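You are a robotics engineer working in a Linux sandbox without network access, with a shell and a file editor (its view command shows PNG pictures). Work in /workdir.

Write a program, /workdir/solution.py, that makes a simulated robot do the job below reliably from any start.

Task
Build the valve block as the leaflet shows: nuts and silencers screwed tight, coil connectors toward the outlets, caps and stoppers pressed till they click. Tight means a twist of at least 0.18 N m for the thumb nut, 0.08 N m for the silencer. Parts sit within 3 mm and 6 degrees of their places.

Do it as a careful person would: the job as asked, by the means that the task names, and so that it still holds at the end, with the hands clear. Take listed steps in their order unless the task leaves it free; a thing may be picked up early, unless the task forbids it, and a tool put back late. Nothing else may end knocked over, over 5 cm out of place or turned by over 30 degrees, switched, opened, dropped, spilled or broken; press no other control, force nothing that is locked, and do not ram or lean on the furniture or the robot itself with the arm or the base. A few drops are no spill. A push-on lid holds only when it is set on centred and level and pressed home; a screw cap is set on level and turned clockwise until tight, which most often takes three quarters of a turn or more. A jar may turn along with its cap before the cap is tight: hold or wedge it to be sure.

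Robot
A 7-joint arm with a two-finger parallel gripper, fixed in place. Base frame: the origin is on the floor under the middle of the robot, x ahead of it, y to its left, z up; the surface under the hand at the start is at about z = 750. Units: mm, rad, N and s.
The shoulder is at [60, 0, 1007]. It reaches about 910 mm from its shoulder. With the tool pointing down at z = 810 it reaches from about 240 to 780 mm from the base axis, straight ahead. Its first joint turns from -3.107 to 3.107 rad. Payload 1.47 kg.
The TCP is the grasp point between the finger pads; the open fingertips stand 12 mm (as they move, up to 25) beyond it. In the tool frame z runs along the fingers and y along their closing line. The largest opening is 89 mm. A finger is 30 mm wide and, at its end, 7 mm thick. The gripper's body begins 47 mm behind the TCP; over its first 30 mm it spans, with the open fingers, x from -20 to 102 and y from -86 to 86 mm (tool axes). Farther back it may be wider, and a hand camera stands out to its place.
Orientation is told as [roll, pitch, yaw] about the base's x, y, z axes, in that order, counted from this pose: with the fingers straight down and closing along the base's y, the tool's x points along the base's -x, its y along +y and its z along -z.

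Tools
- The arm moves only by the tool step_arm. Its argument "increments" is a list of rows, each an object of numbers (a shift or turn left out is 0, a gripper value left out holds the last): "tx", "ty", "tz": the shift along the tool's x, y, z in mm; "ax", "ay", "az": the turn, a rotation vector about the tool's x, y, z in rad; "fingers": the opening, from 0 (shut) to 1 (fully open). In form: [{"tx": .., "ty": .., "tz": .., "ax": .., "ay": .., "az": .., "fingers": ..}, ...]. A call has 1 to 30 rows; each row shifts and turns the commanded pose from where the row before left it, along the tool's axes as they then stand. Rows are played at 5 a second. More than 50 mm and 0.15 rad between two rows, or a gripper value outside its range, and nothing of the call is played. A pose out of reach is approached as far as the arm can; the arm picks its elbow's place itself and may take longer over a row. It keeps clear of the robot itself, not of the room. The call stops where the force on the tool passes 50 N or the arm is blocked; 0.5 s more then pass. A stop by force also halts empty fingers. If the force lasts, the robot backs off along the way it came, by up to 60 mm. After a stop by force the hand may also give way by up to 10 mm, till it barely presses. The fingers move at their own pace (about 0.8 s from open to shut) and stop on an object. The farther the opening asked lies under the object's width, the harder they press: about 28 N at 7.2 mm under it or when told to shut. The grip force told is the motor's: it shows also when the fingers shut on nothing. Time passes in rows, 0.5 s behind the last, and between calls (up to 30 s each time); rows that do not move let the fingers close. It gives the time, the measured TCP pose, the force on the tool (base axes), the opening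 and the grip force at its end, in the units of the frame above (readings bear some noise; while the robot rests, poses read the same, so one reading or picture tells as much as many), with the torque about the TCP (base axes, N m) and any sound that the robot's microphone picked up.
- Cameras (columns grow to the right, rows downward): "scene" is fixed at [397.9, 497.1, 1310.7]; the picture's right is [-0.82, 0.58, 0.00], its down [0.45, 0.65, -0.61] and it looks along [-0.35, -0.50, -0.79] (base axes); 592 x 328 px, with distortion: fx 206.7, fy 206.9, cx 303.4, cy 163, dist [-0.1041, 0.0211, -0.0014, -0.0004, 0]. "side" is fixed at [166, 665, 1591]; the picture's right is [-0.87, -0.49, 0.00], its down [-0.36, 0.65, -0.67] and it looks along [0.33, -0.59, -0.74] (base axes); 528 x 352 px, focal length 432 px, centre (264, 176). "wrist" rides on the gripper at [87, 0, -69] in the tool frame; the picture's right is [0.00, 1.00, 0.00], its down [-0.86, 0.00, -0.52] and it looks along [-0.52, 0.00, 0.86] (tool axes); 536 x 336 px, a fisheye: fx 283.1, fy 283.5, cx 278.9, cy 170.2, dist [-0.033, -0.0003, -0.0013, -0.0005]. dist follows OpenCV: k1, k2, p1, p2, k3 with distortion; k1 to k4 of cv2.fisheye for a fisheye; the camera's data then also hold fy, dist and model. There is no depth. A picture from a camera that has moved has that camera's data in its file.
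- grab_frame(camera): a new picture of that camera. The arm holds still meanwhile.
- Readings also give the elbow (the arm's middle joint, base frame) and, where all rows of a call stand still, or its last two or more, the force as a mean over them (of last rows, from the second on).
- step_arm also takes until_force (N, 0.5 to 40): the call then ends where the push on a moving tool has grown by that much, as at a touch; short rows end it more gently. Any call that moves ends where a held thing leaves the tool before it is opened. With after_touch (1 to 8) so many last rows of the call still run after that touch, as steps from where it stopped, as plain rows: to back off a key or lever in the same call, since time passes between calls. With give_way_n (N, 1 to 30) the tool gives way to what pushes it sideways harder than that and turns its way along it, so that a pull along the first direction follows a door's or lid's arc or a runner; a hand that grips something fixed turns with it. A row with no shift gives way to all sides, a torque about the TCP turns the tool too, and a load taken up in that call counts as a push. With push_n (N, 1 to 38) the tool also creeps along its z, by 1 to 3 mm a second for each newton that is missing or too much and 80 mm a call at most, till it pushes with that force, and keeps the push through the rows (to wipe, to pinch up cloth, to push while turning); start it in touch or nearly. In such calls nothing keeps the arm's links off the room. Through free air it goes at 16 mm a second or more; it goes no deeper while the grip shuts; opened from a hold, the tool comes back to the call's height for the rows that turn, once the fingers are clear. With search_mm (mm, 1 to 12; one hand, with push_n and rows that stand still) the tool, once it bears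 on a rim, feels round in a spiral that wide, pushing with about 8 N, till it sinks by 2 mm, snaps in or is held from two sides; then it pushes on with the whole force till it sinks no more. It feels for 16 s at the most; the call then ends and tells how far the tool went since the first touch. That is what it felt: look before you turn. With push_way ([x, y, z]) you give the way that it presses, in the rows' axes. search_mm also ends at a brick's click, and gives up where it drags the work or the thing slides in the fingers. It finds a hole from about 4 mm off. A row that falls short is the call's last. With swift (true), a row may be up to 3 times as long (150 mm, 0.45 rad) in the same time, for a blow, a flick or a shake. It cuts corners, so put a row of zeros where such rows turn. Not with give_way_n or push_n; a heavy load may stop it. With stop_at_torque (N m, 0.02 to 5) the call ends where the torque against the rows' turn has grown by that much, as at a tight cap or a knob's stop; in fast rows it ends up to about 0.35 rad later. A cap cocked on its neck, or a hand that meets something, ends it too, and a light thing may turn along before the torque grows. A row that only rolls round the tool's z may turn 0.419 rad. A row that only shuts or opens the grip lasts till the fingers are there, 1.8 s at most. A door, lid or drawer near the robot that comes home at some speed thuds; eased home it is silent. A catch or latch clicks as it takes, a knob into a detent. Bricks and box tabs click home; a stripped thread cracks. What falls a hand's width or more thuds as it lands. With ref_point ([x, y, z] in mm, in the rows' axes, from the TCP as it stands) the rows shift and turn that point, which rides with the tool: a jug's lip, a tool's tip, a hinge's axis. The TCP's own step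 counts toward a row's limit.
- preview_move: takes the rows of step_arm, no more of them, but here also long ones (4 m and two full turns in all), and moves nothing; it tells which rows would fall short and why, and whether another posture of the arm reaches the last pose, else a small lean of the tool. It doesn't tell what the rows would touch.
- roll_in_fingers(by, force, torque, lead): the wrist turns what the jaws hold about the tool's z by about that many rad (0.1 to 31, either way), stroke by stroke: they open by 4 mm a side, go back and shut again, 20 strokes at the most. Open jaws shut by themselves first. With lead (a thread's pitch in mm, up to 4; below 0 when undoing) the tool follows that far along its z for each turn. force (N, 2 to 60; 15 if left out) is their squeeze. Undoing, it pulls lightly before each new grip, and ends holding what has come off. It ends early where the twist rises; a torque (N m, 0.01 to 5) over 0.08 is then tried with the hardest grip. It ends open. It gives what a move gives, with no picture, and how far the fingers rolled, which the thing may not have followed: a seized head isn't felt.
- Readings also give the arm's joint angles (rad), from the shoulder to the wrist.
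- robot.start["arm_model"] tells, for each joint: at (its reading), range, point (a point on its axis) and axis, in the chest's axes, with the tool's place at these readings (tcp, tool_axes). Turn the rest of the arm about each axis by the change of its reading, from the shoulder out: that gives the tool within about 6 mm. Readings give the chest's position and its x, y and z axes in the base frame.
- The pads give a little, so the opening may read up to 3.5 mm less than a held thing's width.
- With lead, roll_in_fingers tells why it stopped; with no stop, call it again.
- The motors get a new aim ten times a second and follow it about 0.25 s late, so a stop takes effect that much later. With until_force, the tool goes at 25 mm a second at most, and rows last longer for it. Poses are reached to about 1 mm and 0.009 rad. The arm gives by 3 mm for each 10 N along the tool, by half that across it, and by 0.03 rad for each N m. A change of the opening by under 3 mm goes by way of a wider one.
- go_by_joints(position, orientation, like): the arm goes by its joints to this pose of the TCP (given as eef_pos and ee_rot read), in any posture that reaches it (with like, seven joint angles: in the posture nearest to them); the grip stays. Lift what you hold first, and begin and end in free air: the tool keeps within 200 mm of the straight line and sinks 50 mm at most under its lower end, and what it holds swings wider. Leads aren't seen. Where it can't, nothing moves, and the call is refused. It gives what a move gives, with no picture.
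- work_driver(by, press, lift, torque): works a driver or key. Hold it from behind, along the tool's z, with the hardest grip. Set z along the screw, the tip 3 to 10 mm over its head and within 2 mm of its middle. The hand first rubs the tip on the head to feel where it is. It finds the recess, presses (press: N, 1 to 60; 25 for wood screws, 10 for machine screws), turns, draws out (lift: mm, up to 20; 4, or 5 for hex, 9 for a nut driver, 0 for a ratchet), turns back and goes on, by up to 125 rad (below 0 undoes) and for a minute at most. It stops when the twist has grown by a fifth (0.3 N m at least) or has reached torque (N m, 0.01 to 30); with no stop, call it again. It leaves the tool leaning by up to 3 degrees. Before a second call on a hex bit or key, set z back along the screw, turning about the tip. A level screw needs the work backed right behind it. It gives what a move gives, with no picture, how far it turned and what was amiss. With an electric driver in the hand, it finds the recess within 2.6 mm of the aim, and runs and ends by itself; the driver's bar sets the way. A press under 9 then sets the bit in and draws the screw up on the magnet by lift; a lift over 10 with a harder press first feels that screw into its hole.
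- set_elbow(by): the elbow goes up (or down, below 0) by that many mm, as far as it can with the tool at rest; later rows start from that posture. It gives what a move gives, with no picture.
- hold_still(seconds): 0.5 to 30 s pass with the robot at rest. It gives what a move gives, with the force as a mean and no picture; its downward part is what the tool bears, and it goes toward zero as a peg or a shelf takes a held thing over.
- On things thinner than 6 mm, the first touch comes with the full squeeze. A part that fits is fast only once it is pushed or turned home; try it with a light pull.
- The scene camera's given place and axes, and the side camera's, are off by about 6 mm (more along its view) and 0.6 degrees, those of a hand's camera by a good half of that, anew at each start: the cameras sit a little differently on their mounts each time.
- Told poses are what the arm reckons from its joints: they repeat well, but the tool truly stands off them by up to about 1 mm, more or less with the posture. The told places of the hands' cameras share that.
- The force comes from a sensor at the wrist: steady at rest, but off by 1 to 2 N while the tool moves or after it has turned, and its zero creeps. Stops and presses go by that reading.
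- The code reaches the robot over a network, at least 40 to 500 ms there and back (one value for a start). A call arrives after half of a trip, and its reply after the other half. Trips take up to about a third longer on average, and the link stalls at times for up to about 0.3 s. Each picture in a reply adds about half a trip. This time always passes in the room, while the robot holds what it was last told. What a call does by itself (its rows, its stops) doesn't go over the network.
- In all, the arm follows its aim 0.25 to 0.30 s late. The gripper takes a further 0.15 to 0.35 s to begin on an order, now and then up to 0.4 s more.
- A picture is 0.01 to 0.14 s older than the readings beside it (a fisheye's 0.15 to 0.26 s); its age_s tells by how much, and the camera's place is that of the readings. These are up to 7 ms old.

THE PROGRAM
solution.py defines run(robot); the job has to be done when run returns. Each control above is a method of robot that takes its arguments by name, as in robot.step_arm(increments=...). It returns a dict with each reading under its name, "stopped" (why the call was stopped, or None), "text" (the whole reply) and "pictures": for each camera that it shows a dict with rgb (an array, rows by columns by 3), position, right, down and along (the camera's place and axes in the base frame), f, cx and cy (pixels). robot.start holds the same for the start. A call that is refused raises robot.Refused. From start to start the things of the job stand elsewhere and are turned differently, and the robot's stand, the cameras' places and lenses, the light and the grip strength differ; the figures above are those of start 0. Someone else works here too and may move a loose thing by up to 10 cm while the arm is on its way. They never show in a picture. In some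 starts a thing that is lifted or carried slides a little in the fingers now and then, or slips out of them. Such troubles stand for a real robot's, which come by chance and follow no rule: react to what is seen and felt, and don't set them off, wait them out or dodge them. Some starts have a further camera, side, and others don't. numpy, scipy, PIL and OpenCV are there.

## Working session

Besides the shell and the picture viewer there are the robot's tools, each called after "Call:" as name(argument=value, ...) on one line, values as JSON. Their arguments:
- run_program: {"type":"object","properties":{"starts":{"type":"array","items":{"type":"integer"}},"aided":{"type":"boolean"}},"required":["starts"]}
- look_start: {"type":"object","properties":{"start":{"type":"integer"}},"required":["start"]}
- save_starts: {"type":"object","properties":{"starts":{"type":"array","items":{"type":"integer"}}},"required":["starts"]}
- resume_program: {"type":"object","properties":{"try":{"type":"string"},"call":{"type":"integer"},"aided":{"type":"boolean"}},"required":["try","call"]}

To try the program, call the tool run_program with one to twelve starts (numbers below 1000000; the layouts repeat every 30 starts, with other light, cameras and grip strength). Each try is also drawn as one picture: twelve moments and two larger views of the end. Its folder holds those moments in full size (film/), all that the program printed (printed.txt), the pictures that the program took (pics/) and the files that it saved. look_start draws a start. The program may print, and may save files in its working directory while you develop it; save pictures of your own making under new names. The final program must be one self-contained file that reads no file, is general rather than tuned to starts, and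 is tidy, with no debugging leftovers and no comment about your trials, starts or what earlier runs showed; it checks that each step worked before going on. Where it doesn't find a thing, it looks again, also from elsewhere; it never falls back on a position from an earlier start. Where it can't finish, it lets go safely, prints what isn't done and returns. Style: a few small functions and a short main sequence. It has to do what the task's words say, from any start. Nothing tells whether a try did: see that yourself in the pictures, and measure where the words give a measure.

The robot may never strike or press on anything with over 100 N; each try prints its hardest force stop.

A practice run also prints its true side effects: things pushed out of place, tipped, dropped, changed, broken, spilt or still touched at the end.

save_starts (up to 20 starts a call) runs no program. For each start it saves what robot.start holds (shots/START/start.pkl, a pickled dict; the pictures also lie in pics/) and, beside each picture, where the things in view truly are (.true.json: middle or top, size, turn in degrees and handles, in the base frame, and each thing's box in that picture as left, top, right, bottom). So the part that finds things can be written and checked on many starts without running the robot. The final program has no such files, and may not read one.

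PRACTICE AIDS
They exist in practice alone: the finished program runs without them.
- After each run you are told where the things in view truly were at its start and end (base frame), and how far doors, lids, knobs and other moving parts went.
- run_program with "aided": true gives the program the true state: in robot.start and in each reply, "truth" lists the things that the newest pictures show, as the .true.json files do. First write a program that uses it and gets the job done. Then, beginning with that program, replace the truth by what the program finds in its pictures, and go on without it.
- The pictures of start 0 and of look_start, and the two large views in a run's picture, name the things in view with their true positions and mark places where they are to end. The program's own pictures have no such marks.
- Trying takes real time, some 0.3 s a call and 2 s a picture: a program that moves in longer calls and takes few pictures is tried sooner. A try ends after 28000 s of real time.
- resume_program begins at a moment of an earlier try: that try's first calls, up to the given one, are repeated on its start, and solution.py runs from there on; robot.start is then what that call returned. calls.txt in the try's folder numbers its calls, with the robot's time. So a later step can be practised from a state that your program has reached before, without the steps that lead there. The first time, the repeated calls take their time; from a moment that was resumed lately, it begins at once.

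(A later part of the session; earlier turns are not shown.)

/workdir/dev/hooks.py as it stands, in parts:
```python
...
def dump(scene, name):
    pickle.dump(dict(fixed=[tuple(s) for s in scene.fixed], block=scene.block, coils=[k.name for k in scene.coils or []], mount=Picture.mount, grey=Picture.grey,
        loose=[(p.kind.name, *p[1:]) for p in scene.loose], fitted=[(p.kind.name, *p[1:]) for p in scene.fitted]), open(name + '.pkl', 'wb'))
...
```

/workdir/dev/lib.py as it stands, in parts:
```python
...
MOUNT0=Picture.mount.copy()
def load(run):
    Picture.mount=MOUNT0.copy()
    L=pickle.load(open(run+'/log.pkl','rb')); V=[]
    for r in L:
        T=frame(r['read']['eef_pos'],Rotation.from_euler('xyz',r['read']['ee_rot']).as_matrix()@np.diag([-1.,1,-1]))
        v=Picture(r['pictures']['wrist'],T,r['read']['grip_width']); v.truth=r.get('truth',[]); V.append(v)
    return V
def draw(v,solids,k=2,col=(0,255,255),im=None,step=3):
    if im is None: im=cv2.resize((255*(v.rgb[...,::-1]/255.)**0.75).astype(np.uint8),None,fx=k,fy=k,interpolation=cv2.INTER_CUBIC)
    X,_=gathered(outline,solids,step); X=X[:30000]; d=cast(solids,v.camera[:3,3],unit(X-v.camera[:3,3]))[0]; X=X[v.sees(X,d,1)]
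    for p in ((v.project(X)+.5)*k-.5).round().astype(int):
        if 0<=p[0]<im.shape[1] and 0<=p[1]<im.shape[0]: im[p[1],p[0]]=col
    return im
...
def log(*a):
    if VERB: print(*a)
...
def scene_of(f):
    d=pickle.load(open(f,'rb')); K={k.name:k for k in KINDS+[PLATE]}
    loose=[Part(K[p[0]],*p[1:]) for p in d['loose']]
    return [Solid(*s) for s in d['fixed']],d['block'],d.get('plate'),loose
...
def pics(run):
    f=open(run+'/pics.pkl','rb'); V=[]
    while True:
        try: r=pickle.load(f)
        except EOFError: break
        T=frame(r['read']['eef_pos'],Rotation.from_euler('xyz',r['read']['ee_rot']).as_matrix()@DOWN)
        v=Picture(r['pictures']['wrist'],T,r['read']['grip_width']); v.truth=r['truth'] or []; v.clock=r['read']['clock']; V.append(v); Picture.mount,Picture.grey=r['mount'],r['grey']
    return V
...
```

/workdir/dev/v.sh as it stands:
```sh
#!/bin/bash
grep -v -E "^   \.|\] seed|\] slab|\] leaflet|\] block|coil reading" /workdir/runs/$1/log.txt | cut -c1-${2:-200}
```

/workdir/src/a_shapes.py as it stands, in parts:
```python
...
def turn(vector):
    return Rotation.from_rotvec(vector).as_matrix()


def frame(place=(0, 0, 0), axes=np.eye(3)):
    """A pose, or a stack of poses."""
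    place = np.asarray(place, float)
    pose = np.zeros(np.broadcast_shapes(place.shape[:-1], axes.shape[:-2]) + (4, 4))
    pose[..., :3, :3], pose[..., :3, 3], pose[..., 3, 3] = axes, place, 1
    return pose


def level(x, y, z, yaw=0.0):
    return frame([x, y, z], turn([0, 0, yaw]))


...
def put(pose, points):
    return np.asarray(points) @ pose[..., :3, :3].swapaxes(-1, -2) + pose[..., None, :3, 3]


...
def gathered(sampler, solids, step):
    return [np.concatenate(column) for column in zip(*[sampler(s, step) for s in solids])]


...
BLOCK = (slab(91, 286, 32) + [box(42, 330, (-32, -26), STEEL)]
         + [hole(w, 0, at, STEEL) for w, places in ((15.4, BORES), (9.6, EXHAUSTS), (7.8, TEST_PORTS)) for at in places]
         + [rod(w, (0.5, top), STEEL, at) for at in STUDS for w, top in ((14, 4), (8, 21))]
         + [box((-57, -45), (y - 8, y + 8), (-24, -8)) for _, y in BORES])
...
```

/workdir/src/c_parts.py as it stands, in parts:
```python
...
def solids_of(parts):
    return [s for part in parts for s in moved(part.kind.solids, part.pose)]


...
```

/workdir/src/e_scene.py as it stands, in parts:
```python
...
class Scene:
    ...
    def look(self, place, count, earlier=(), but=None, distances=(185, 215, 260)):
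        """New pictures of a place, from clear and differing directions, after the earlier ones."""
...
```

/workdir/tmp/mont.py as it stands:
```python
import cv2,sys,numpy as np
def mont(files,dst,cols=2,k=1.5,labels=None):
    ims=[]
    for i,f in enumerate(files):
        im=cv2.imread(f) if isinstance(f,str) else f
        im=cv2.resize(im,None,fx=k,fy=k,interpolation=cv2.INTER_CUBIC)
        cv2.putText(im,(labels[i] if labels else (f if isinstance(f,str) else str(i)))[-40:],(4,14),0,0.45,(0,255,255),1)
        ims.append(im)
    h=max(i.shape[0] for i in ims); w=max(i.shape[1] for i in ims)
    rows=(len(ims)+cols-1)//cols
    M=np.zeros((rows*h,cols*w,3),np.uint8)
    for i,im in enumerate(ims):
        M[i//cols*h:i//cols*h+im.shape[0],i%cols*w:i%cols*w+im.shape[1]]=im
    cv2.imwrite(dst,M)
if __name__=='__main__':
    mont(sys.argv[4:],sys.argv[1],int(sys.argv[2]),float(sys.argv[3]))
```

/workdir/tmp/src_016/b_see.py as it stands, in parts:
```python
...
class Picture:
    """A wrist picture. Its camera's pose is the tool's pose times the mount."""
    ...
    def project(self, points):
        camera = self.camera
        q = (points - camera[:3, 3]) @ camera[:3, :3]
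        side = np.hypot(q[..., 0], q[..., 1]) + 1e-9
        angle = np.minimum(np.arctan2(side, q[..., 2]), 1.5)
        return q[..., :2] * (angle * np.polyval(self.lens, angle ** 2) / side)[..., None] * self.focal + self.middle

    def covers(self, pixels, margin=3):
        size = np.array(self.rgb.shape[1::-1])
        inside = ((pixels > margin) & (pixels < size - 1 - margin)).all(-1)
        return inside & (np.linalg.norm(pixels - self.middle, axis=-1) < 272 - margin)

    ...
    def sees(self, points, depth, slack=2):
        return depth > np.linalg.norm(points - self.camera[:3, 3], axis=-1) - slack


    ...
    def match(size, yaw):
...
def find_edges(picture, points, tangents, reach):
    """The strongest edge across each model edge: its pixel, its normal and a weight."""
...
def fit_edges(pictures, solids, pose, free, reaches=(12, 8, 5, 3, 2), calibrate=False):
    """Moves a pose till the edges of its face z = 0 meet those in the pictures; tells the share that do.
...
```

```bash
cd /workdir && dev/v.sh 017_start136 150 | grep -v -E "\] (gripped|stayed|set down|plate \[)" | sed -n 1,95p
```

```text
[58] parts {'cartridge': 4, 'thumb nut': 4, 'silencer': 2, 'stopper': 2, 'blue coil': 2, 'black coil': 2, 'cap': 4}
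[64] refit cartridge [364.89 172.87 784.  ] moved [ 1.62 -0.48  0.  ] st 0 q 0.466 TRUE cartridge [366.0, 172.0, 784.0] y-155.0 t0
[64] grasp cartridge cost 7.136 w 12.0 24.0 direct True lean -0.0 stretch 280.548 wind -1.971
[78] TROUBLE the fingers do not hold the cartridge
[93] gone thumb nut [566.6  -61.94 776.14] 242.386 1578.227
[93] gone thumb nut [540.53 -52.41 779.83] 37.305 2250.592
[102] refit cartridge [719.34 270.17 784.  ] moved [ 1.53 -0.96  0.  ] st 0 q 0.42 TRUE cartridge [719.0, 271.0, 784.0] y69.0 t0
[102] grasp cartridge cost 19.509 w 12.0 24.0 direct True lean -0.0 stretch 638.613 wind 1.958
[113] hold cartridge true off [ 1.09 -0.4  -1.71] tilt 0
[117] first touch [-0.14  0.28  1.89]
[126] SITS? cartridge [ 0.61 -0.21 -1.79] turn 0 q 0.47 TRUE cartridge [566.0, 19.0, 798.0] y121.0 t0
[132] refit cartridge [764.62 332.84 784.  ] moved [ 0.9 -0.2  0. ] st 0 q 0.427 TRUE cartridge [765.0, 334.0, 784.0] y56.0 t0
[132] grasp cartridge cost 64.234 w 12.0 24.0 direct False lean 20.0 stretch 619.811 wind 0.055
[143] rest [390.   352.88 784.  ] lean 20.0 drop 0.0 stretch 337.684 wind -0.669
[147] hold cartridge true off [ 0.66 -1.39 -5.49] tilt 1
[157] refit cartridge [390.19 352.64 784.  ] moved [ 0.19 -0.24  0.  ] st 0 q 0.499 TRUE cartridge [391.0, 351.0, 784.0] y112.0 t0
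[157] grasp cartridge cost 7.15 w 12.0 24.0 direct True lean -0.0 stretch 411.205 wind -1.014
[170] hold cartridge true off [-0.15 -0.27  0.3 ] tilt 0
[174] first touch [ 1.23  1.   -0.6 ]
[182] SITS? cartridge [2.21 0.47 2.34] turn 0 q 0.432 TRUE cartridge [566.0, 73.0, 798.0] y15.0 t0
[182] TROUBLE the cartridge does not sit in its place
[202] refit cartridge [700.32 528.81 789.72] moved [3.74 0.49 5.72] st 0 q 0.53 TRUE cartridge [698.0, 529.0, 784.0] y-84.0 t0
[202] grasp cartridge cost 69.658 w 12.0 24.0 direct False lean 40.0 stretch 615.746 wind 0.369
[211] rest [390.   352.88 784.  ] lean 40.0 drop 0.0 stretch 345.485 wind 1.356
[216] hold cartridge true off [-0.25  0.09 -0.93] tilt 1
[226] refit cartridge [390.41 354.28 784.  ] moved [0.41 1.4  0.  ] st 0 q 0.463 TRUE cartridge [390.0, 354.0, 784.0] y-118.0 t0
[226] grasp cartridge cost 7.144 w 12.0 24.0 direct True lean -0.0 stretch 412.536 wind 0.951
[238] hold cartridge true off [-6.38 -1.27 13.8 ] tilt 4
[240] first touch [ 1.37  0.35 31.7 ]
[256] searched [ 0.19  6.99 31.2 ] 
[259] first touch [ 0.4   1.13 31.2 ]
[268] searched [ 2.59 -7.59 30.6 ] 
[271] first touch [ 1.24 -3.1  31.4 ]
[284] searched [-6.1   3.21 26.5 ] stopped in row 5: it sank and bears again, or is held from t
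[286] TROUBLE the cartridge did not go in
[286] rest [390.   352.88 784.  ] lean 0.0 drop 0.0 stretch 411.167 wind 1.408
[289] hold cartridge true off [-7.55  5.01 19.3 ] tilt 1
[300] refit cartridge [384.23 356.13 784.  ] moved [-5.77  3.25  0.  ] st 0 q 0.432 TRUE cartridge [383.0, 356.0, 784.0] y-137.0 t0
[300] grasp cartridge cost 7.131 w 12.0 24.0 direct True lean -0.0 stretch 409.743 wind 0.439
[312] hold cartridge true off [-6.93 -0.75 13.4 ] tilt 4
[314] first touch [-0.97 -3.26 30.  ]
[331] searched [-3.43 -3.85 23.4 ] 
[334] first touch [-1.59 -0.45 24.7 ]
[351] searched [-11.02  -2.65  22.51] 
[354] first touch [-2.36 -0.52 23.2 ]
[371] searched [-5.28 -2.26 22.6 ] 
[372] TROUBLE the cartridge did not go in
[372] rest [390.   352.88 784.  ] lean 0.0 drop 0.0 stretch 411.182 wind -0.163
[376] hold cartridge true off [-4.61 -7.75 19.4 ] tilt 0
[386] refit cartridge [393.68 359.05 784.  ] moved [3.68 6.17 0.  ] st 0 q 0.427 TRUE cartridge [394.0, 358.0, 784.0] y71.0 t0
[386] grasp cartridge cost 7.169 w 12.0 24.0 direct True lean -0.0 stretch 418.204 wind -1.403
[398] hold cartridge true off [0.82 0.37 0.8 ] tilt 1
[402] first touch [ 0.16 -0.05 -1.  ]
[410] SITS? cartridge [ 1.05 -0.38 -1.27] turn 0 q 0.461 TRUE cartridge [566.0, 73.0, 798.0] y-49.0 t0
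[442] gone silencer [728.27 448.83 768.5 ] 318.454 2622.55
[442] gone thumb nut [567.67 -58.94 775.82] 623.505 4085.258
[442] gone thumb nut [509.52 -53.35 776.99] 425.866 2990.868
[460] refit cartridge [411.68 -89.72 760.4 ] moved [0.62 2.47 0.  ] st 1 q 0.429 TRUE cartridge [410.0, -91.0, 760.0] y-43.0 t98
[460] grasp cartridge cost 136.074 w 12.0 18.0 direct False lean 47.907 stretch 429.316 wind 2.607
[474] rest [390.   366.88 784.  ] lean -50.0 drop 0.0 stretch 274.638 wind 2.27
[479] hold cartridge true off [-0.04 -0.49 -2.47] tilt 1
[491] refit cartridge [390.48 367.07 784.  ] moved [0.48 0.19 0.  ] st 0 q 0.433 TRUE cartridge [390.0, 367.0, 784.0] y-40.0 t0
[491] grasp cartridge cost 7.24 w 12.0 24.0 direct True lean -0.0 stretch 421.924 wind 1.754
[500] TROUBLE the fingers do not hold the cartridge
[514] gone cartridge [324.07 265.1  760.4 ] 97.742 5462.218
[529] refit cartridge [330.53 323.48 760.4 ] moved [0.57 1.93 0.  ] st 1 q 0.355 TRUE cartridge [330.0, 321.0, 760.0] y-54.0 t98
[529] grasp cartridge cost 118.11 w 12.0 24.0 direct False lean -37.403 stretch 210.176 wind -2.735
[543] rest [390.   346.88 784.  ] lean 60.0 drop 0.0 stretch 506.71 wind -2.164
[548] hold cartridge true off [ 1.39 -1.6   0.53] tilt 1
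[560] refit cartridge [391.35 346.81 784.  ] moved [ 1.35 -0.07  0.  ] st 0 q 0.434 TRUE cartridge [392.0, 345.0, 784.0] y-112.0 t0
[560] grasp cartridge cost 7.151 w 12.0 24.0 direct True lean 0.0 stretch 407.798 wind -1.94
[573] hold cartridge true off [0.66 0.17 1.3 ] tilt 1
[577] first touch [ 0.61  0.35 -1.2 ]
[585] SITS? cartridge [ 0.9   0.42 -1.35] turn 0 q 0.471 TRUE cartridge [566.0, 127.0, 798.0] y105.0 t0
[600] refit cartridge [329.49 260.98 760.4 ] moved [-0.3   0.58  0.  ] st 1 q 0.483 TRUE cartridge [330.0, 260.0, 760.0] y-6.0 t98
[600] grasp cartridge cost 149.453 w 12.0 24.0 direct False lean -2.597 stretch 304.549 wind -0.202
[609] rest [370.   380.88 760.4 ] lean -2.597 drop 0.0 stretch 419.706 wind -0.483
[613] hold cartridge true off [ 0.79 -0.9  -1.01] tilt 95
[632] refit cartridge [370.9  380.13 760.4 ] moved [ 0.9  -0.75  0.  ] st 1 q 0.391 TRUE cartridge [371.0, 380.0, 760.0] y22.0 t98
[632] grasp cartridge cost 98.936 w 12.0 24.0 direct False lean 47.403 stretch 280.372 wind -0.801
[644] rest [390.   360.88 784.  ] lean -50.0 drop 0.0 stretch 575.977 wind -0.668
[648] hold cartridge true off [-0.47  0.08  0.01] tilt 1
[660] refit cartridge [389.59 360.65 784.  ] moved [-0.41 -0.24  0.  ] st 0 q 0.458 TRUE cartridge [390.0, 360.0, 784.0] y-67.0 t0
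[660] grasp cartridge cost 7.233 w 12.0 24.0 direct True lean 0.0 stretch 416.621 wind -0.218
[671] hold cartridge true off [-1.34  0.83 -1.1 ] tilt 1
[674] first touch [ 0.4  -0.05 17.8 ]
[692] searched [ 1.01 -0.08  0.4 ] 
[700] SITS? cartridge [ 1.47 -0.56 -0.27] turn 0 q 0.491 TRUE cartridge [566.0, 181.0, 798.0] y-98.0 t0
[705] refit plate [662.24 129.7  772.47] moved [ 1.5  -0.29  0.9 ] st 0 q 0.851 TRUE ing plate [662.0, 130.0, 769.0] y-91.0 t0
[705] grasp plate cost 9.018 w 34.0 46.0 direct True lean 0.0 stretch 540.866 wind 1.801
[711] TROUBLE a plate was moved
[733] refit plate [662.27 130.58 774.5 ] moved [-0.94  0.01  1.4 ] st 0 q 0.857 TRUE ing plate [662.0, 130.0, 769.0] y-91.0 t0
[733] grasp plate cost 7.585 w 34.0 46.0 direct True lean 0.0 stretch 541.197 wind -1.338
[745] hold plate true off [ 0.26  0.07 -3.99] tilt 0
[750] first touch [ 1.07  0.29 12.2 ]
```

```bash
cd /workdir && grep -E "\] (block|slab|leaflet)" runs/017_start136/log.txt; dev/v.sh 017_start136 140 | grep -v -E "\] (gripped|set down|grasp|rest|gone|hold)" | awk -F'[][]' '$2>700 && $2<1380' | cut -c1-140
```

```text
[38] block [543.55  99.9  782.  ] -0.001 0.88
[38] slab [559.2  402.37 774.  ] -0.02 (200, 230) [182.38 209.52] 0.93
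[38] slab [ 557.36 -164.18  766.  ] -0.044 (200, 230) [200.53 235.77] 0.7
[38] leaflet [784.19  81.59 752.42] [-0.   -1.04 -0.02] 0.95
[705] plate [662.24 129.7  772.47] [ 0.    0.   -0.02] 0.85
[705] refit plate [662.24 129.7  772.47] moved [ 1.5  -0.29  0.9 ] st 0 q 0.851 TRUE ing plate [662.0, 130.0, 769.0] y-91.0 t0
[711] stayed 0.467 [ 0.13 -1.88  0.  ] -0.001
[711] TROUBLE a plate was moved
[726] plate [663.21 130.57 773.09] [ 0.    0.   -0.02] 0.84
[733] plate [662.27 130.58 774.5 ] [ 0.    0.   -0.02] 0.86
[733] refit plate [662.27 130.58 774.5 ] moved [-0.94  0.01  1.4 ] st 0 q 0.857 TRUE ing plate [662.0, 130.0, 769.0] y-91.0 t0
[738] stayed 0.654 [0.69 0.44 0.  ] -0.001
[750] first touch [ 1.07  0.29 12.2 ]
[769] searched [ 2.98  2.36 -0.71] 
[777] SITS? plate [2.69 1.6  2.81] turn 0.071 q 0.712 TRUE ing plate [567.0, 100.0, 789.0] y-90.0 t0
[777] TROUBLE the plate does not sit in its place
[790] plate [566.69 101.37 792.95] [0. 0. 0.] 0.72
[797] plate [565.97 100.14 790.5 ] [0. 0. 0.] 0.8
[797] refit plate [565.97 100.14 790.5 ] moved [-0.72 -1.23 -2.45] st 0 q 0.8 TRUE ing plate [567.0, 100.0, 789.0] y-90.0 t0
[802] stayed 0.425 [ 0.46 -1.66  0.  ] -0.001
[802] TROUBLE a plate was moved
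[816] plate [566.9   99.73 792.99] [0. 0. 0.] 0.77
[823] plate [566.65  97.84 790.14] [-0.01 -0.19 -0.01] 0.61
[823] refit plate [566.65  97.84 790.14] moved [-0.25 -1.89 -2.85] st None q 0.614 TRUE ing plate [567.0, 100.0, 789.0] y-90.0 t0
[823] TROUBLE the hand cannot get to a plate
[852] plate [565.6   99.   791.11] [ 0.02 -0.07 -0.  ] 0.63
[852] refit plate [565.6   99.   791.11] moved [-1.05  1.16  0.97] st None q 0.627 TRUE ing plate [567.0, 100.0, 789.0] y-90.0 t0
[856] stayed 0.642 [0.56 0.76 0.05] -0.004
[878] plate [370.37 381.82 757.23] [0.  0.  0.2] 0.92
[878] refit plate [370.37 381.82 757.23] moved [0.37 1.94 1.23] st 0 q 0.916 TRUE ing plate [370.0, 381.0, 753.0] y-79.0 t0
[884] stayed 0.739 [-0.1  -2.63  0.  ] -0.002
[898] first touch [1.05 0.35 3.73]
[906] SITS? plate [ 1.37 -2.39  1.54] turn 0.91 q 0.726 TRUE ing plate [566.0, 100.0, 789.0] y-90.0 t0
[906] TROUBLE the plate does not sit in its place
[918] plate [566.51  98.98 792.85] [ 0.  0. -0.] 0.73
[925] plate [564.81  99.76 790.74] [ 0.  0. -0.] 0.8
[925] refit plate [564.81  99.76 790.74] moved [-1.71  0.79 -2.1 ] st 0 q 0.796 TRUE ing plate [566.0, 100.0, 789.0] y-90.0 t0
[932] stayed 0.436 [ 0.93 -1.    0.  ] -0.001
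[932] TROUBLE a plate was moved
[946] plate [566.08 100.54 792.67] [0. 0. 0.] 0.67
[955] plate [563.5  101.63 789.62] [ 0.   -0.06 -0.  ] 0.67
[955] refit plate [563.5  101.63 789.62] moved [-2.57  1.09 -3.05] st None q 0.668 TRUE ing plate [566.0, 100.0, 789.0] y-90.0 t0
[959] stayed 0.728 [ 1.14 -0.1   0.07] 0.001
[979] plate [391.27 359.51 755.  ] [ 0.   0.  -0.2] 0.94
[979] refit plate [391.27 359.51 755.  ] moved [ 1.27 -0.37 -1.  ] st 0 q 0.94 TRUE ing plate [392.0, 359.0, 753.0] y-101.0 t0
[985] stayed 0.673 [-0.    1.04  0.  ] -0.002
[999] first touch [ 0.31  0.51 -1.1 ]
[1006] SITS? plate [ 0.42 -0.38  0.52] turn 0.175 q 0.724 TRUE ing plate [566.0, 99.0, 789.0] y-90.0 t0
[1020] refit thumb nut [522.06 -50.35 777.82] moved [ -5.48  -1.28 -13.59] st None q 0.047 TRUE noid coil [535.0, -77.0, 781.0] y167.0 t0
[1020] TROUBLE a thumb nut is no longer where it was
[1051] refit thumb nut [565.02 -62.88 777.95] moved [-2.65  0.35  0.23] st None q 0.167 TRUE none
[1051] TROUBLE a thumb nut is no longer where it was
[1078] refit thumb nut [501.59 370.11 782.  ] moved [0.63 1.27 0.  ] st 0 q 0.631 TRUE none
[1080] stayed 600.374 990.439 TRUE none
[1092] first touch [ 1.07 -0.72  7.3 ]
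[1157] rolled 18.5  None
[1219] rolled 16.232  None
[1241] rolled 0.175 t rose to the torque asked for None
[1249] SITS? thumb nut [ 0.91 -2.   -2.43] turn 0 q 0.512 TRUE none
[1249] TROUBLE the thumb nut does not sit in its place
[1268] refit thumb nut [517.23 459.8  782.  ] moved [ 1.26 -0.19  0.  ] st 2 q 0.52 TRUE thumb nut [517.0, 461.0, 782.0] y78.0 t0
[1273] stayed 599.122 1132.54 TRUE thumb nut [517.0, 461.0, 782.0] y78.0 t0
[1299] refit thumb nut [395.36 331.29 758.  ] moved [  5.36 -25.09  -5.7 ] st 0 q 0.443 TRUE thumb nut [396.0, 332.0, 758.0] y91.0 t0
[1302] stayed 416.785 991.474 TRUE thumb nut [396.0, 332.0, 758.0] y91.0 t0
[1313] first touch [ 0.77  0.22 16.  ]
[1330] searched [ 1.37  0.02 15.2 ] 
[1333] first touch [ 0.42  0.92 15.2 ]
[1350] searched [ 0.63  0.48 13.2 ] 
[1354] first touch [ 1.01  0.42 13.5 ]
[1371] searched [ 1.11  6.96 11.6 ] 
[1372] TROUBLE the thumb nut did not go in
```

```bash
cd /workdir && cat > tmp/k1.py <<'E'
exec(open('/workdir/dev/lib.py').read())
import re
for run in sorted(glob.glob('/workdir/runs/017_*')):
    d=pickle.load(open(run+'/s0.pkl','rb')); M=np.linalg.solve(MOUNT0,d['mount'])
    E=[];S=[]
    for l in open(run+'/log.txt'):
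        m=re.match(r'\[\d+\] refit (cartridge|cap|thumb nut|silencer|stopper) \[(.*?)\] .* st 0 .*TRUE .*\[(.*?)\] y',l)
        if m: E.append(np.array(m[2].split(),float)-np.array(m[3].split(','),float))
        m=re.match(r'\[\d+\] SITS\? (cartridge|cap|thumb nut|blue coil|black coil) \[(.*?)\]',l)
        if m: S.append(np.array(m[2].split(),float))
    E=np.array(E);S=np.array(S);E=E[np.linalg.norm(E,axis=1)<10]
    print(run[-3:],'mount',M[:3,3],np.degrees(Rotation.from_matrix(M[:3,:3]).as_rotvec()),'blk',d['block'][:2,3].round(1),'refit',E.mean(0)[:2],E.std(0)[:2],'sits',np.median(S,0),abs(S).max(0))
E
python3 tmp/k1.py
```

```text
120 mount [ 1.65 -1.76 -4.54] [-0.27  0.22  0.15] blk [545.1   0.2] refit [0.09 0.12] [0.54 0.49] sits [ 0.42 -0.11 -0.66] [1.13 1.2  1.48]
122 mount [1.39 0.06 4.35] [-0.08  0.24 -0.27] blk [594.7  49.9] refit [-0.27 -0.42] [0.4  0.41] sits [ 0.25 -0.12 -0.76] [0.94 0.79 1.52]
123 mount [-2.8  -2.78 -5.23] [-0.31  0.13 -0.39] blk [595.    0.3] refit [0.09 0.27] [0.28 0.48] sits [ 0.61  0.12 -0.22] [1.36 0.96 1.12]
127 mount [ 1.03  2.69 -6.02] [ 0.01  0.31 -0.46] blk [594.8  -0.3] refit [ 0.14 -0.39] [0.57 0.4 ] sits [ 0.6  -0.2  -0.54] [1.09 1.1  1.46]
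129 mount [ 0.79 -2.27 -7.38] [-0.22  0.27  0.24] blk [ 545.  -200.3] refit [ 0.24 -0.47] [0.54 0.51] sits [ 0.47 -0.06 -0.89] [1.15 0.95 1.76]
130 mount [ 1.91 -0.73 -3.83] [ 0.04  0.04 -0.02] blk [544.6  -0.2] refit [-0.43 -0.  ] [0.27 0.38] sits [ 0.29 -0.24 -0.21] [0.69 0.85 1.17]
131 mount [-1.69 -1.41 -0.29] [ 0.1  -0.25 -0.15] blk [545.  -50.3] refit [0.48 0.02] [0.36 0.5 ] sits [ 0.12 -0.14  0.17] [1.08 0.68 0.96]
134 mount [-0.46  0.14  0.19] [ 0.25 -0.23  0.14] blk [545.2  49.4] refit [ 0.3  -0.34] [0.55 0.5 ] sits [ 0.53  0.06 -0.28] [1.4  1.3  1.27]
136 mount [ 1.62 -2.31 -7.74] [-0.91  0.14 -0.23] blk [543.5  99.9] refit [-0.41 -0.15] [1.01 1.1 ] sits [ 0.98 -0.29 -1.31] [2.21 2.   2.43]
140 mount [ 3.82 -1.36 -3.7 ] [-0.05  0.09 -0.1 ] blk [544.9 -49.8] refit [0.08 0.22] [0.42 0.5 ] sits [ 0.34 -0.25 -0.62] [0.9  0.85 1.17]
145 mount [ 0.22  0.62 -4.88] [0.15 0.03 0.18] blk [545.   50.1] refit [0.05 0.03] [0.37 0.26] sits [ 0.43 -0.14  0.09] [1.14 0.89 0.91]
146 mount [ 0.66 -1.31  3.  ] [-0.27  0.19 -0.19] blk [ 544.6 -198.7] refit [-0.46  0.15] [0.81 0.61] sits [ 0.62 -0.32  0.05] [1.49 1.39 1.67]
```

```bash
cd /workdir && cat > tmp/k2.py <<'E'
exec(open('/workdir/dev/lib.py').read())
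run='/workdir/runs/'+sys.argv[1]
V=pics(run)[:12]; fixed,block,_,loose=scene_of(run+'/s0.pkl')
ims=[draw(V[i],fixed[1:]+solids_of(loose),k=1.2,step=4,col=(255,0,255)) for i in (0,1,3,4,6,8)]
mont(ims,'/workdir/tmp/a.png',2,1)
E
python3 tmp/k2.py 017_start136
```

```text
(no output)
```

View /workdir/tmp/a.png

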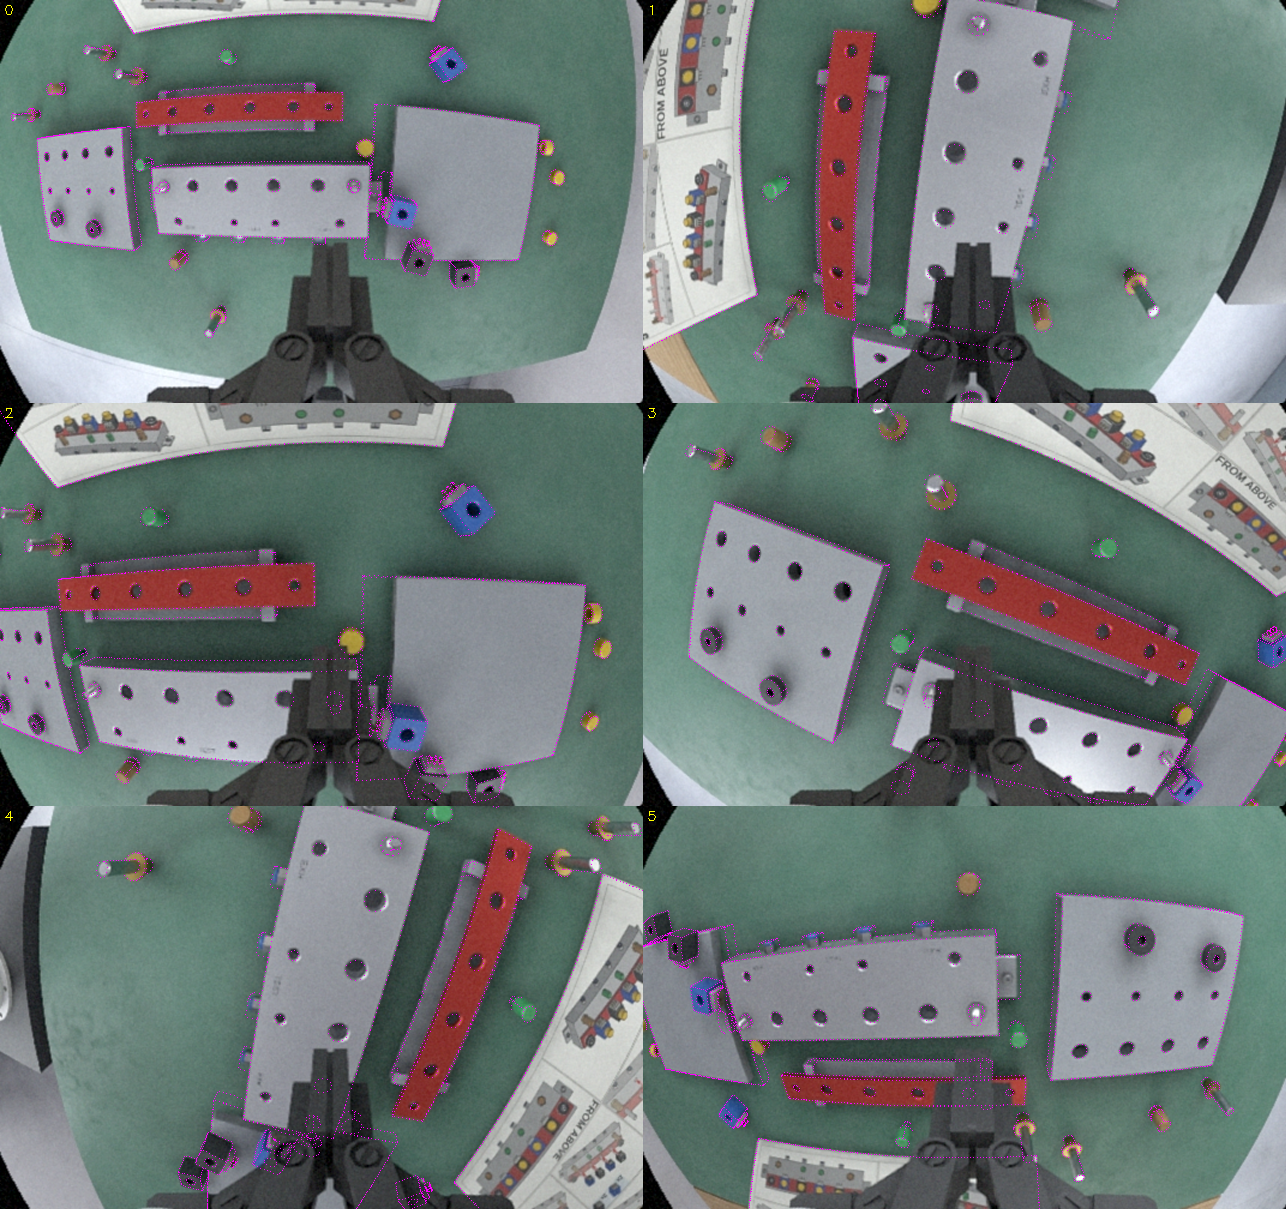

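```bash
cd /workdir && cat > tmp/k3.py <<'E'
exec(open('/workdir/dev/lib.py').read())
def show(M): return np.r_[M[:3,3],np.degrees(Rotation.from_matrix(M[:3,:3]).as_rotvec())]
REF={}
for run in sorted(glob.glob('/workdir/runs/017_*')):
    V=pics(run); d=pickle.load(open(run+'/s0.pkl','rb')); B=level(round(d['block'][0,3]/5)*5,round(d['block'][1,3]/50)*50,782)
    W=[v for v in V[:60] if v.covers(v.project(B[:3,3]),20) and v.clock<330][:40]
    Picture.mount=d['mount'].copy()
    _,met=fit_edges(W,BLOCK,B,[],(5,3,2,2),calibrate=True); ref=Picture.mount.copy(); REF[run]=(B,ref)
    print(run[-3:],len(W),round(met,2),'ref',show(np.linalg.solve(MOUNT0,ref)),'survey err',show(np.linalg.solve(ref,d['mount'])),(d['block']-B)[:2,3])
pickle.dump(REF,open('/workdir/tmp/ref.pkl','wb'))
E
python3 tmp/k3.py
```

```text
120 40 0.84 ref [ 1.42 -1.07 -4.21 -0.13  0.23  0.17] survey err [ 0.23 -0.69 -0.33 -0.13 -0.01 -0.02] [0.06 0.15]
122 38 0.82 ref [ 1.03 -1.12  3.95 -0.28  0.28 -0.3 ] survey err [ 0.35  1.18  0.4   0.2  -0.03  0.03] [-0.31 -0.1 ]
123 27 0.82 ref [-2.69 -2.55 -4.89 -0.28  0.1  -0.39] survey err [-0.11 -0.23 -0.34 -0.02  0.03 -0.01] [0.04 0.26]
127 38 0.86 ref [ 0.41  2.84 -5.92  0.02  0.33 -0.48] survey err [ 0.62 -0.15 -0.1  -0.01 -0.02  0.02] [-0.22 -0.33]
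129 37 0.84 ref [ 0.32 -1.51 -7.34 -0.11  0.33  0.22] survey err [ 0.47 -0.75 -0.04 -0.11 -0.06  0.02] [ 0.03 -0.27]
130 24 0.89 ref [ 2.03 -1.39 -3.75 -0.03  0.05 -0.05] survey err [-0.12  0.66 -0.08  0.07 -0.01  0.03] [-0.44 -0.16]
131 35 0.85 ref [-2.19 -1.59  0.29  0.03 -0.19 -0.15] survey err [ 0.5   0.18 -0.58  0.07 -0.06  0.01] [ 0.01 -0.29]
134 36 0.81 ref [-0.4   0.83  0.44  0.35 -0.35  0.09] survey err [-0.06 -0.69 -0.25 -0.1   0.11  0.04] [ 0.16 -0.63]
136 29 0.63 ref [ 1.38 -2.17 -6.7  -0.89  0.34 -0.05] survey err [ 0.25 -0.12 -1.04 -0.02 -0.19 -0.18] [-1.45 -0.1 ]
140 38 0.83 ref [ 3.24 -1.27 -3.76 -0.05  0.21 -0.08] survey err [ 0.58 -0.08  0.05 -0.   -0.12 -0.02] [-0.08  0.22]
145 35 0.84 ref [-0.12  0.12 -4.69  0.05  0.08  0.18] survey err [ 0.34  0.49 -0.2   0.1  -0.05  0.  ] [0.01 0.05]
146 35 0.79 ref [-0.49 -1.06  2.48 -0.17  0.39 -0.17] survey err [ 1.15 -0.25  0.52 -0.1  -0.21 -0.02] [-0.41  1.28]
```

```bash
cd /workdir && cat > tmp/k4.py <<'E'
exec(open('/workdir/dev/lib.py').read())
def show(M): return np.r_[M[:3,3],np.degrees(Rotation.from_matrix(M[:3,:3]).as_rotvec())]
REF=pickle.load(open('/workdir/tmp/ref.pkl','rb'))
points,tangents=gathered(outline,[s for s in BLOCK if s.half[2]<0.5],5)
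for run in ['/workdir/runs/017_start'+s for s in ('136','146','145','120')]:
    V=pics(run); B,ref=REF[run]; Picture.mount=ref.copy()
    W=[v for v in V[:60] if v.covers(v.project(B[:3,3]),20) and v.clock<330][:30]
    print(run[-3:],W[0].focal,W[0].middle,W[0].lens)
    P,T=put(B,points),tangents@B[:3,:3].T
    base=[(v.focal.copy(),v.middle.copy(),v.lens.copy()) for v in W]
    for intr in (0,1):
        x=np.zeros(11)
        def setx(x):
            Picture.mount=ref@frame(x[:3],turn(x[3:6]/200))
            for v,(f,m,l) in zip(W,base): v.focal=f*(1+intr*x[6:8]/283); v.middle=m+intr*x[8:10]; v.lens=l+np.array([0,0,0,intr*x[10]/200,0])
        def res(x,F):
            setx(x); return np.concatenate([((v.project(P[s])-px)*n).sum(1)*w for v,s,px,n,w in F]+[0.03*x])
        for reach in (5,3,2):
            setx(x); F=[]
            for v in W:
                s=v.sees(P,v.look(P[None],[])[1][0]); F.append((v,s,*find_edges(v,P[s],T[s],reach)))
            x=least_squares(res,x,args=(F,),loss='cauchy',f_scale=reach/4).x
        r=res(x,F); print('  intr',intr,x,'median',np.median(abs(r)).round(3),'met',np.mean(abs(r)<1).round(2))
        if not intr: print('  per picture',np.array([np.median(abs(((v.project(P[s])-px)*n).sum(1))) for v,s,px,n,w in F]))
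E
python3 tmp/k4.py; python3 - <<'E'
import json
for s in (136,145):
    d=json.load(open(f'/workdir/runs/017_start{s}/pics/000_wrist.json')); print({k:v for k,v in d.items() if k not in('right','down','along')})
E
```

```text
136 [283.1 283.5] [278.9 170.2] [-0.   -0.   -0.   -0.03  1.  ]
  intr 0 [-0.01 -0.    0.   -0.    0.01  0.    0.    0.    0.    0.    0.  ] median 0.663 met 0.65
  per picture [0.64 1.56 0.84 1.31 0.91 1.29 0.47 0.21 0.65 1.07 0.69 0.4  1.34 0.29 0.32 0.41 1.18 1.74 0.22 0.42 0.22 0.79 1.2  0.31 0.68 0.48 0.53 1.2  0.73]
  intr 1 [ 0.54 -0.17  1.39  0.66  2.73 -0.06 -3.01 -0.81  4.32 -1.09  1.44] median 0.596 met 0.69
146 [283.1 283.5] [278.9 170.2] [-0.   -0.   -0.   -0.03  1.  ]
  intr 0 [ 0.94 -0.15 -0.27 -0.02 -0.53  0.01  0.    0.    0.    0.    0.  ] median 0.431 met 0.85
  per picture [0.21 0.52 0.52 0.48 0.23 0.78 0.56 0.64 1.49 1.25 0.17 0.31 0.41 0.24 0.38 0.39 0.34 0.55 0.47 0.26 0.42 0.62 0.58 0.28 0.33 0.33 0.41 0.46 0.5  0.87]
  intr 1 [ 0.94 -0.21 -0.21  0.57 -0.31 -0.11 -1.14 -0.4   0.24 -0.85  1.37] median 0.41 met 0.86
145 [283.1 283.5] [278.9 170.2] [-0.   -0.   -0.   -0.03  1.  ]
  intr 0 [ 0.08  0.1  -0.04  0.07 -0.04  0.    0.    0.    0.    0.    0.  ] median 0.344 met 0.89
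  per picture [0.24 0.41 0.24 0.33 0.25 0.28 0.23 0.26 0.6  0.59 0.31 0.2  0.43 0.4  0.42 0.37 0.37 0.45 0.35 0.39 0.26 0.38 0.29 0.46 0.32 0.24 0.64 0.53 0.29 1.19]
  intr 1 [ 0.08 -0.   -0.84  0.09  0.48 -0.01  0.38  0.47  0.72 -0.19  0.53] median 0.331 met 0.9
120 [283.1 283.5] [278.9 170.2] [-0.   -0.   -0.   -0.03  1.  ]
  intr 0 [ 0.44 -0.03  0.07 -0.01 -0.23 -0.02  0.    0.    0.    0.    0.  ] median 0.345 met 0.9
  per picture [0.42 0.28 0.3  0.16 0.36 0.26 0.25 0.3  0.62 0.37 0.26 0.23 0.41 0.28 0.35 0.39 0.48 0.58 0.38 0.24 0.29 0.42 0.37 0.41 0.19 0.75 0.65 0.33 0.3  0.3 ]
  intr 1 [ 0.47 -0.14 -1.02 -0.74  0.9  -0.12  0.9   0.84  1.58  0.77  0.14] median 0.333 met 0.91
{'position': [396.2, -0.3, 1078.6], 'f': 283.1, 'cx': 278.9, 'cy': 170.2, 'fy': 283.5, 'dist': [-0.033, -0.0003, -0.0013, -0.0005], 'model': 'fisheye', 'age_s': 0.16}
{'position': [314.7, 348.8, 1161.9], 'f': 283.1, 'cx': 278.9, 'cy': 170.2, 'fy': 283.5, 'dist': [-0.033, -0.0003, -0.0013, -0.0005], 'model': 'fisheye', 'age_s': 0.178}
```

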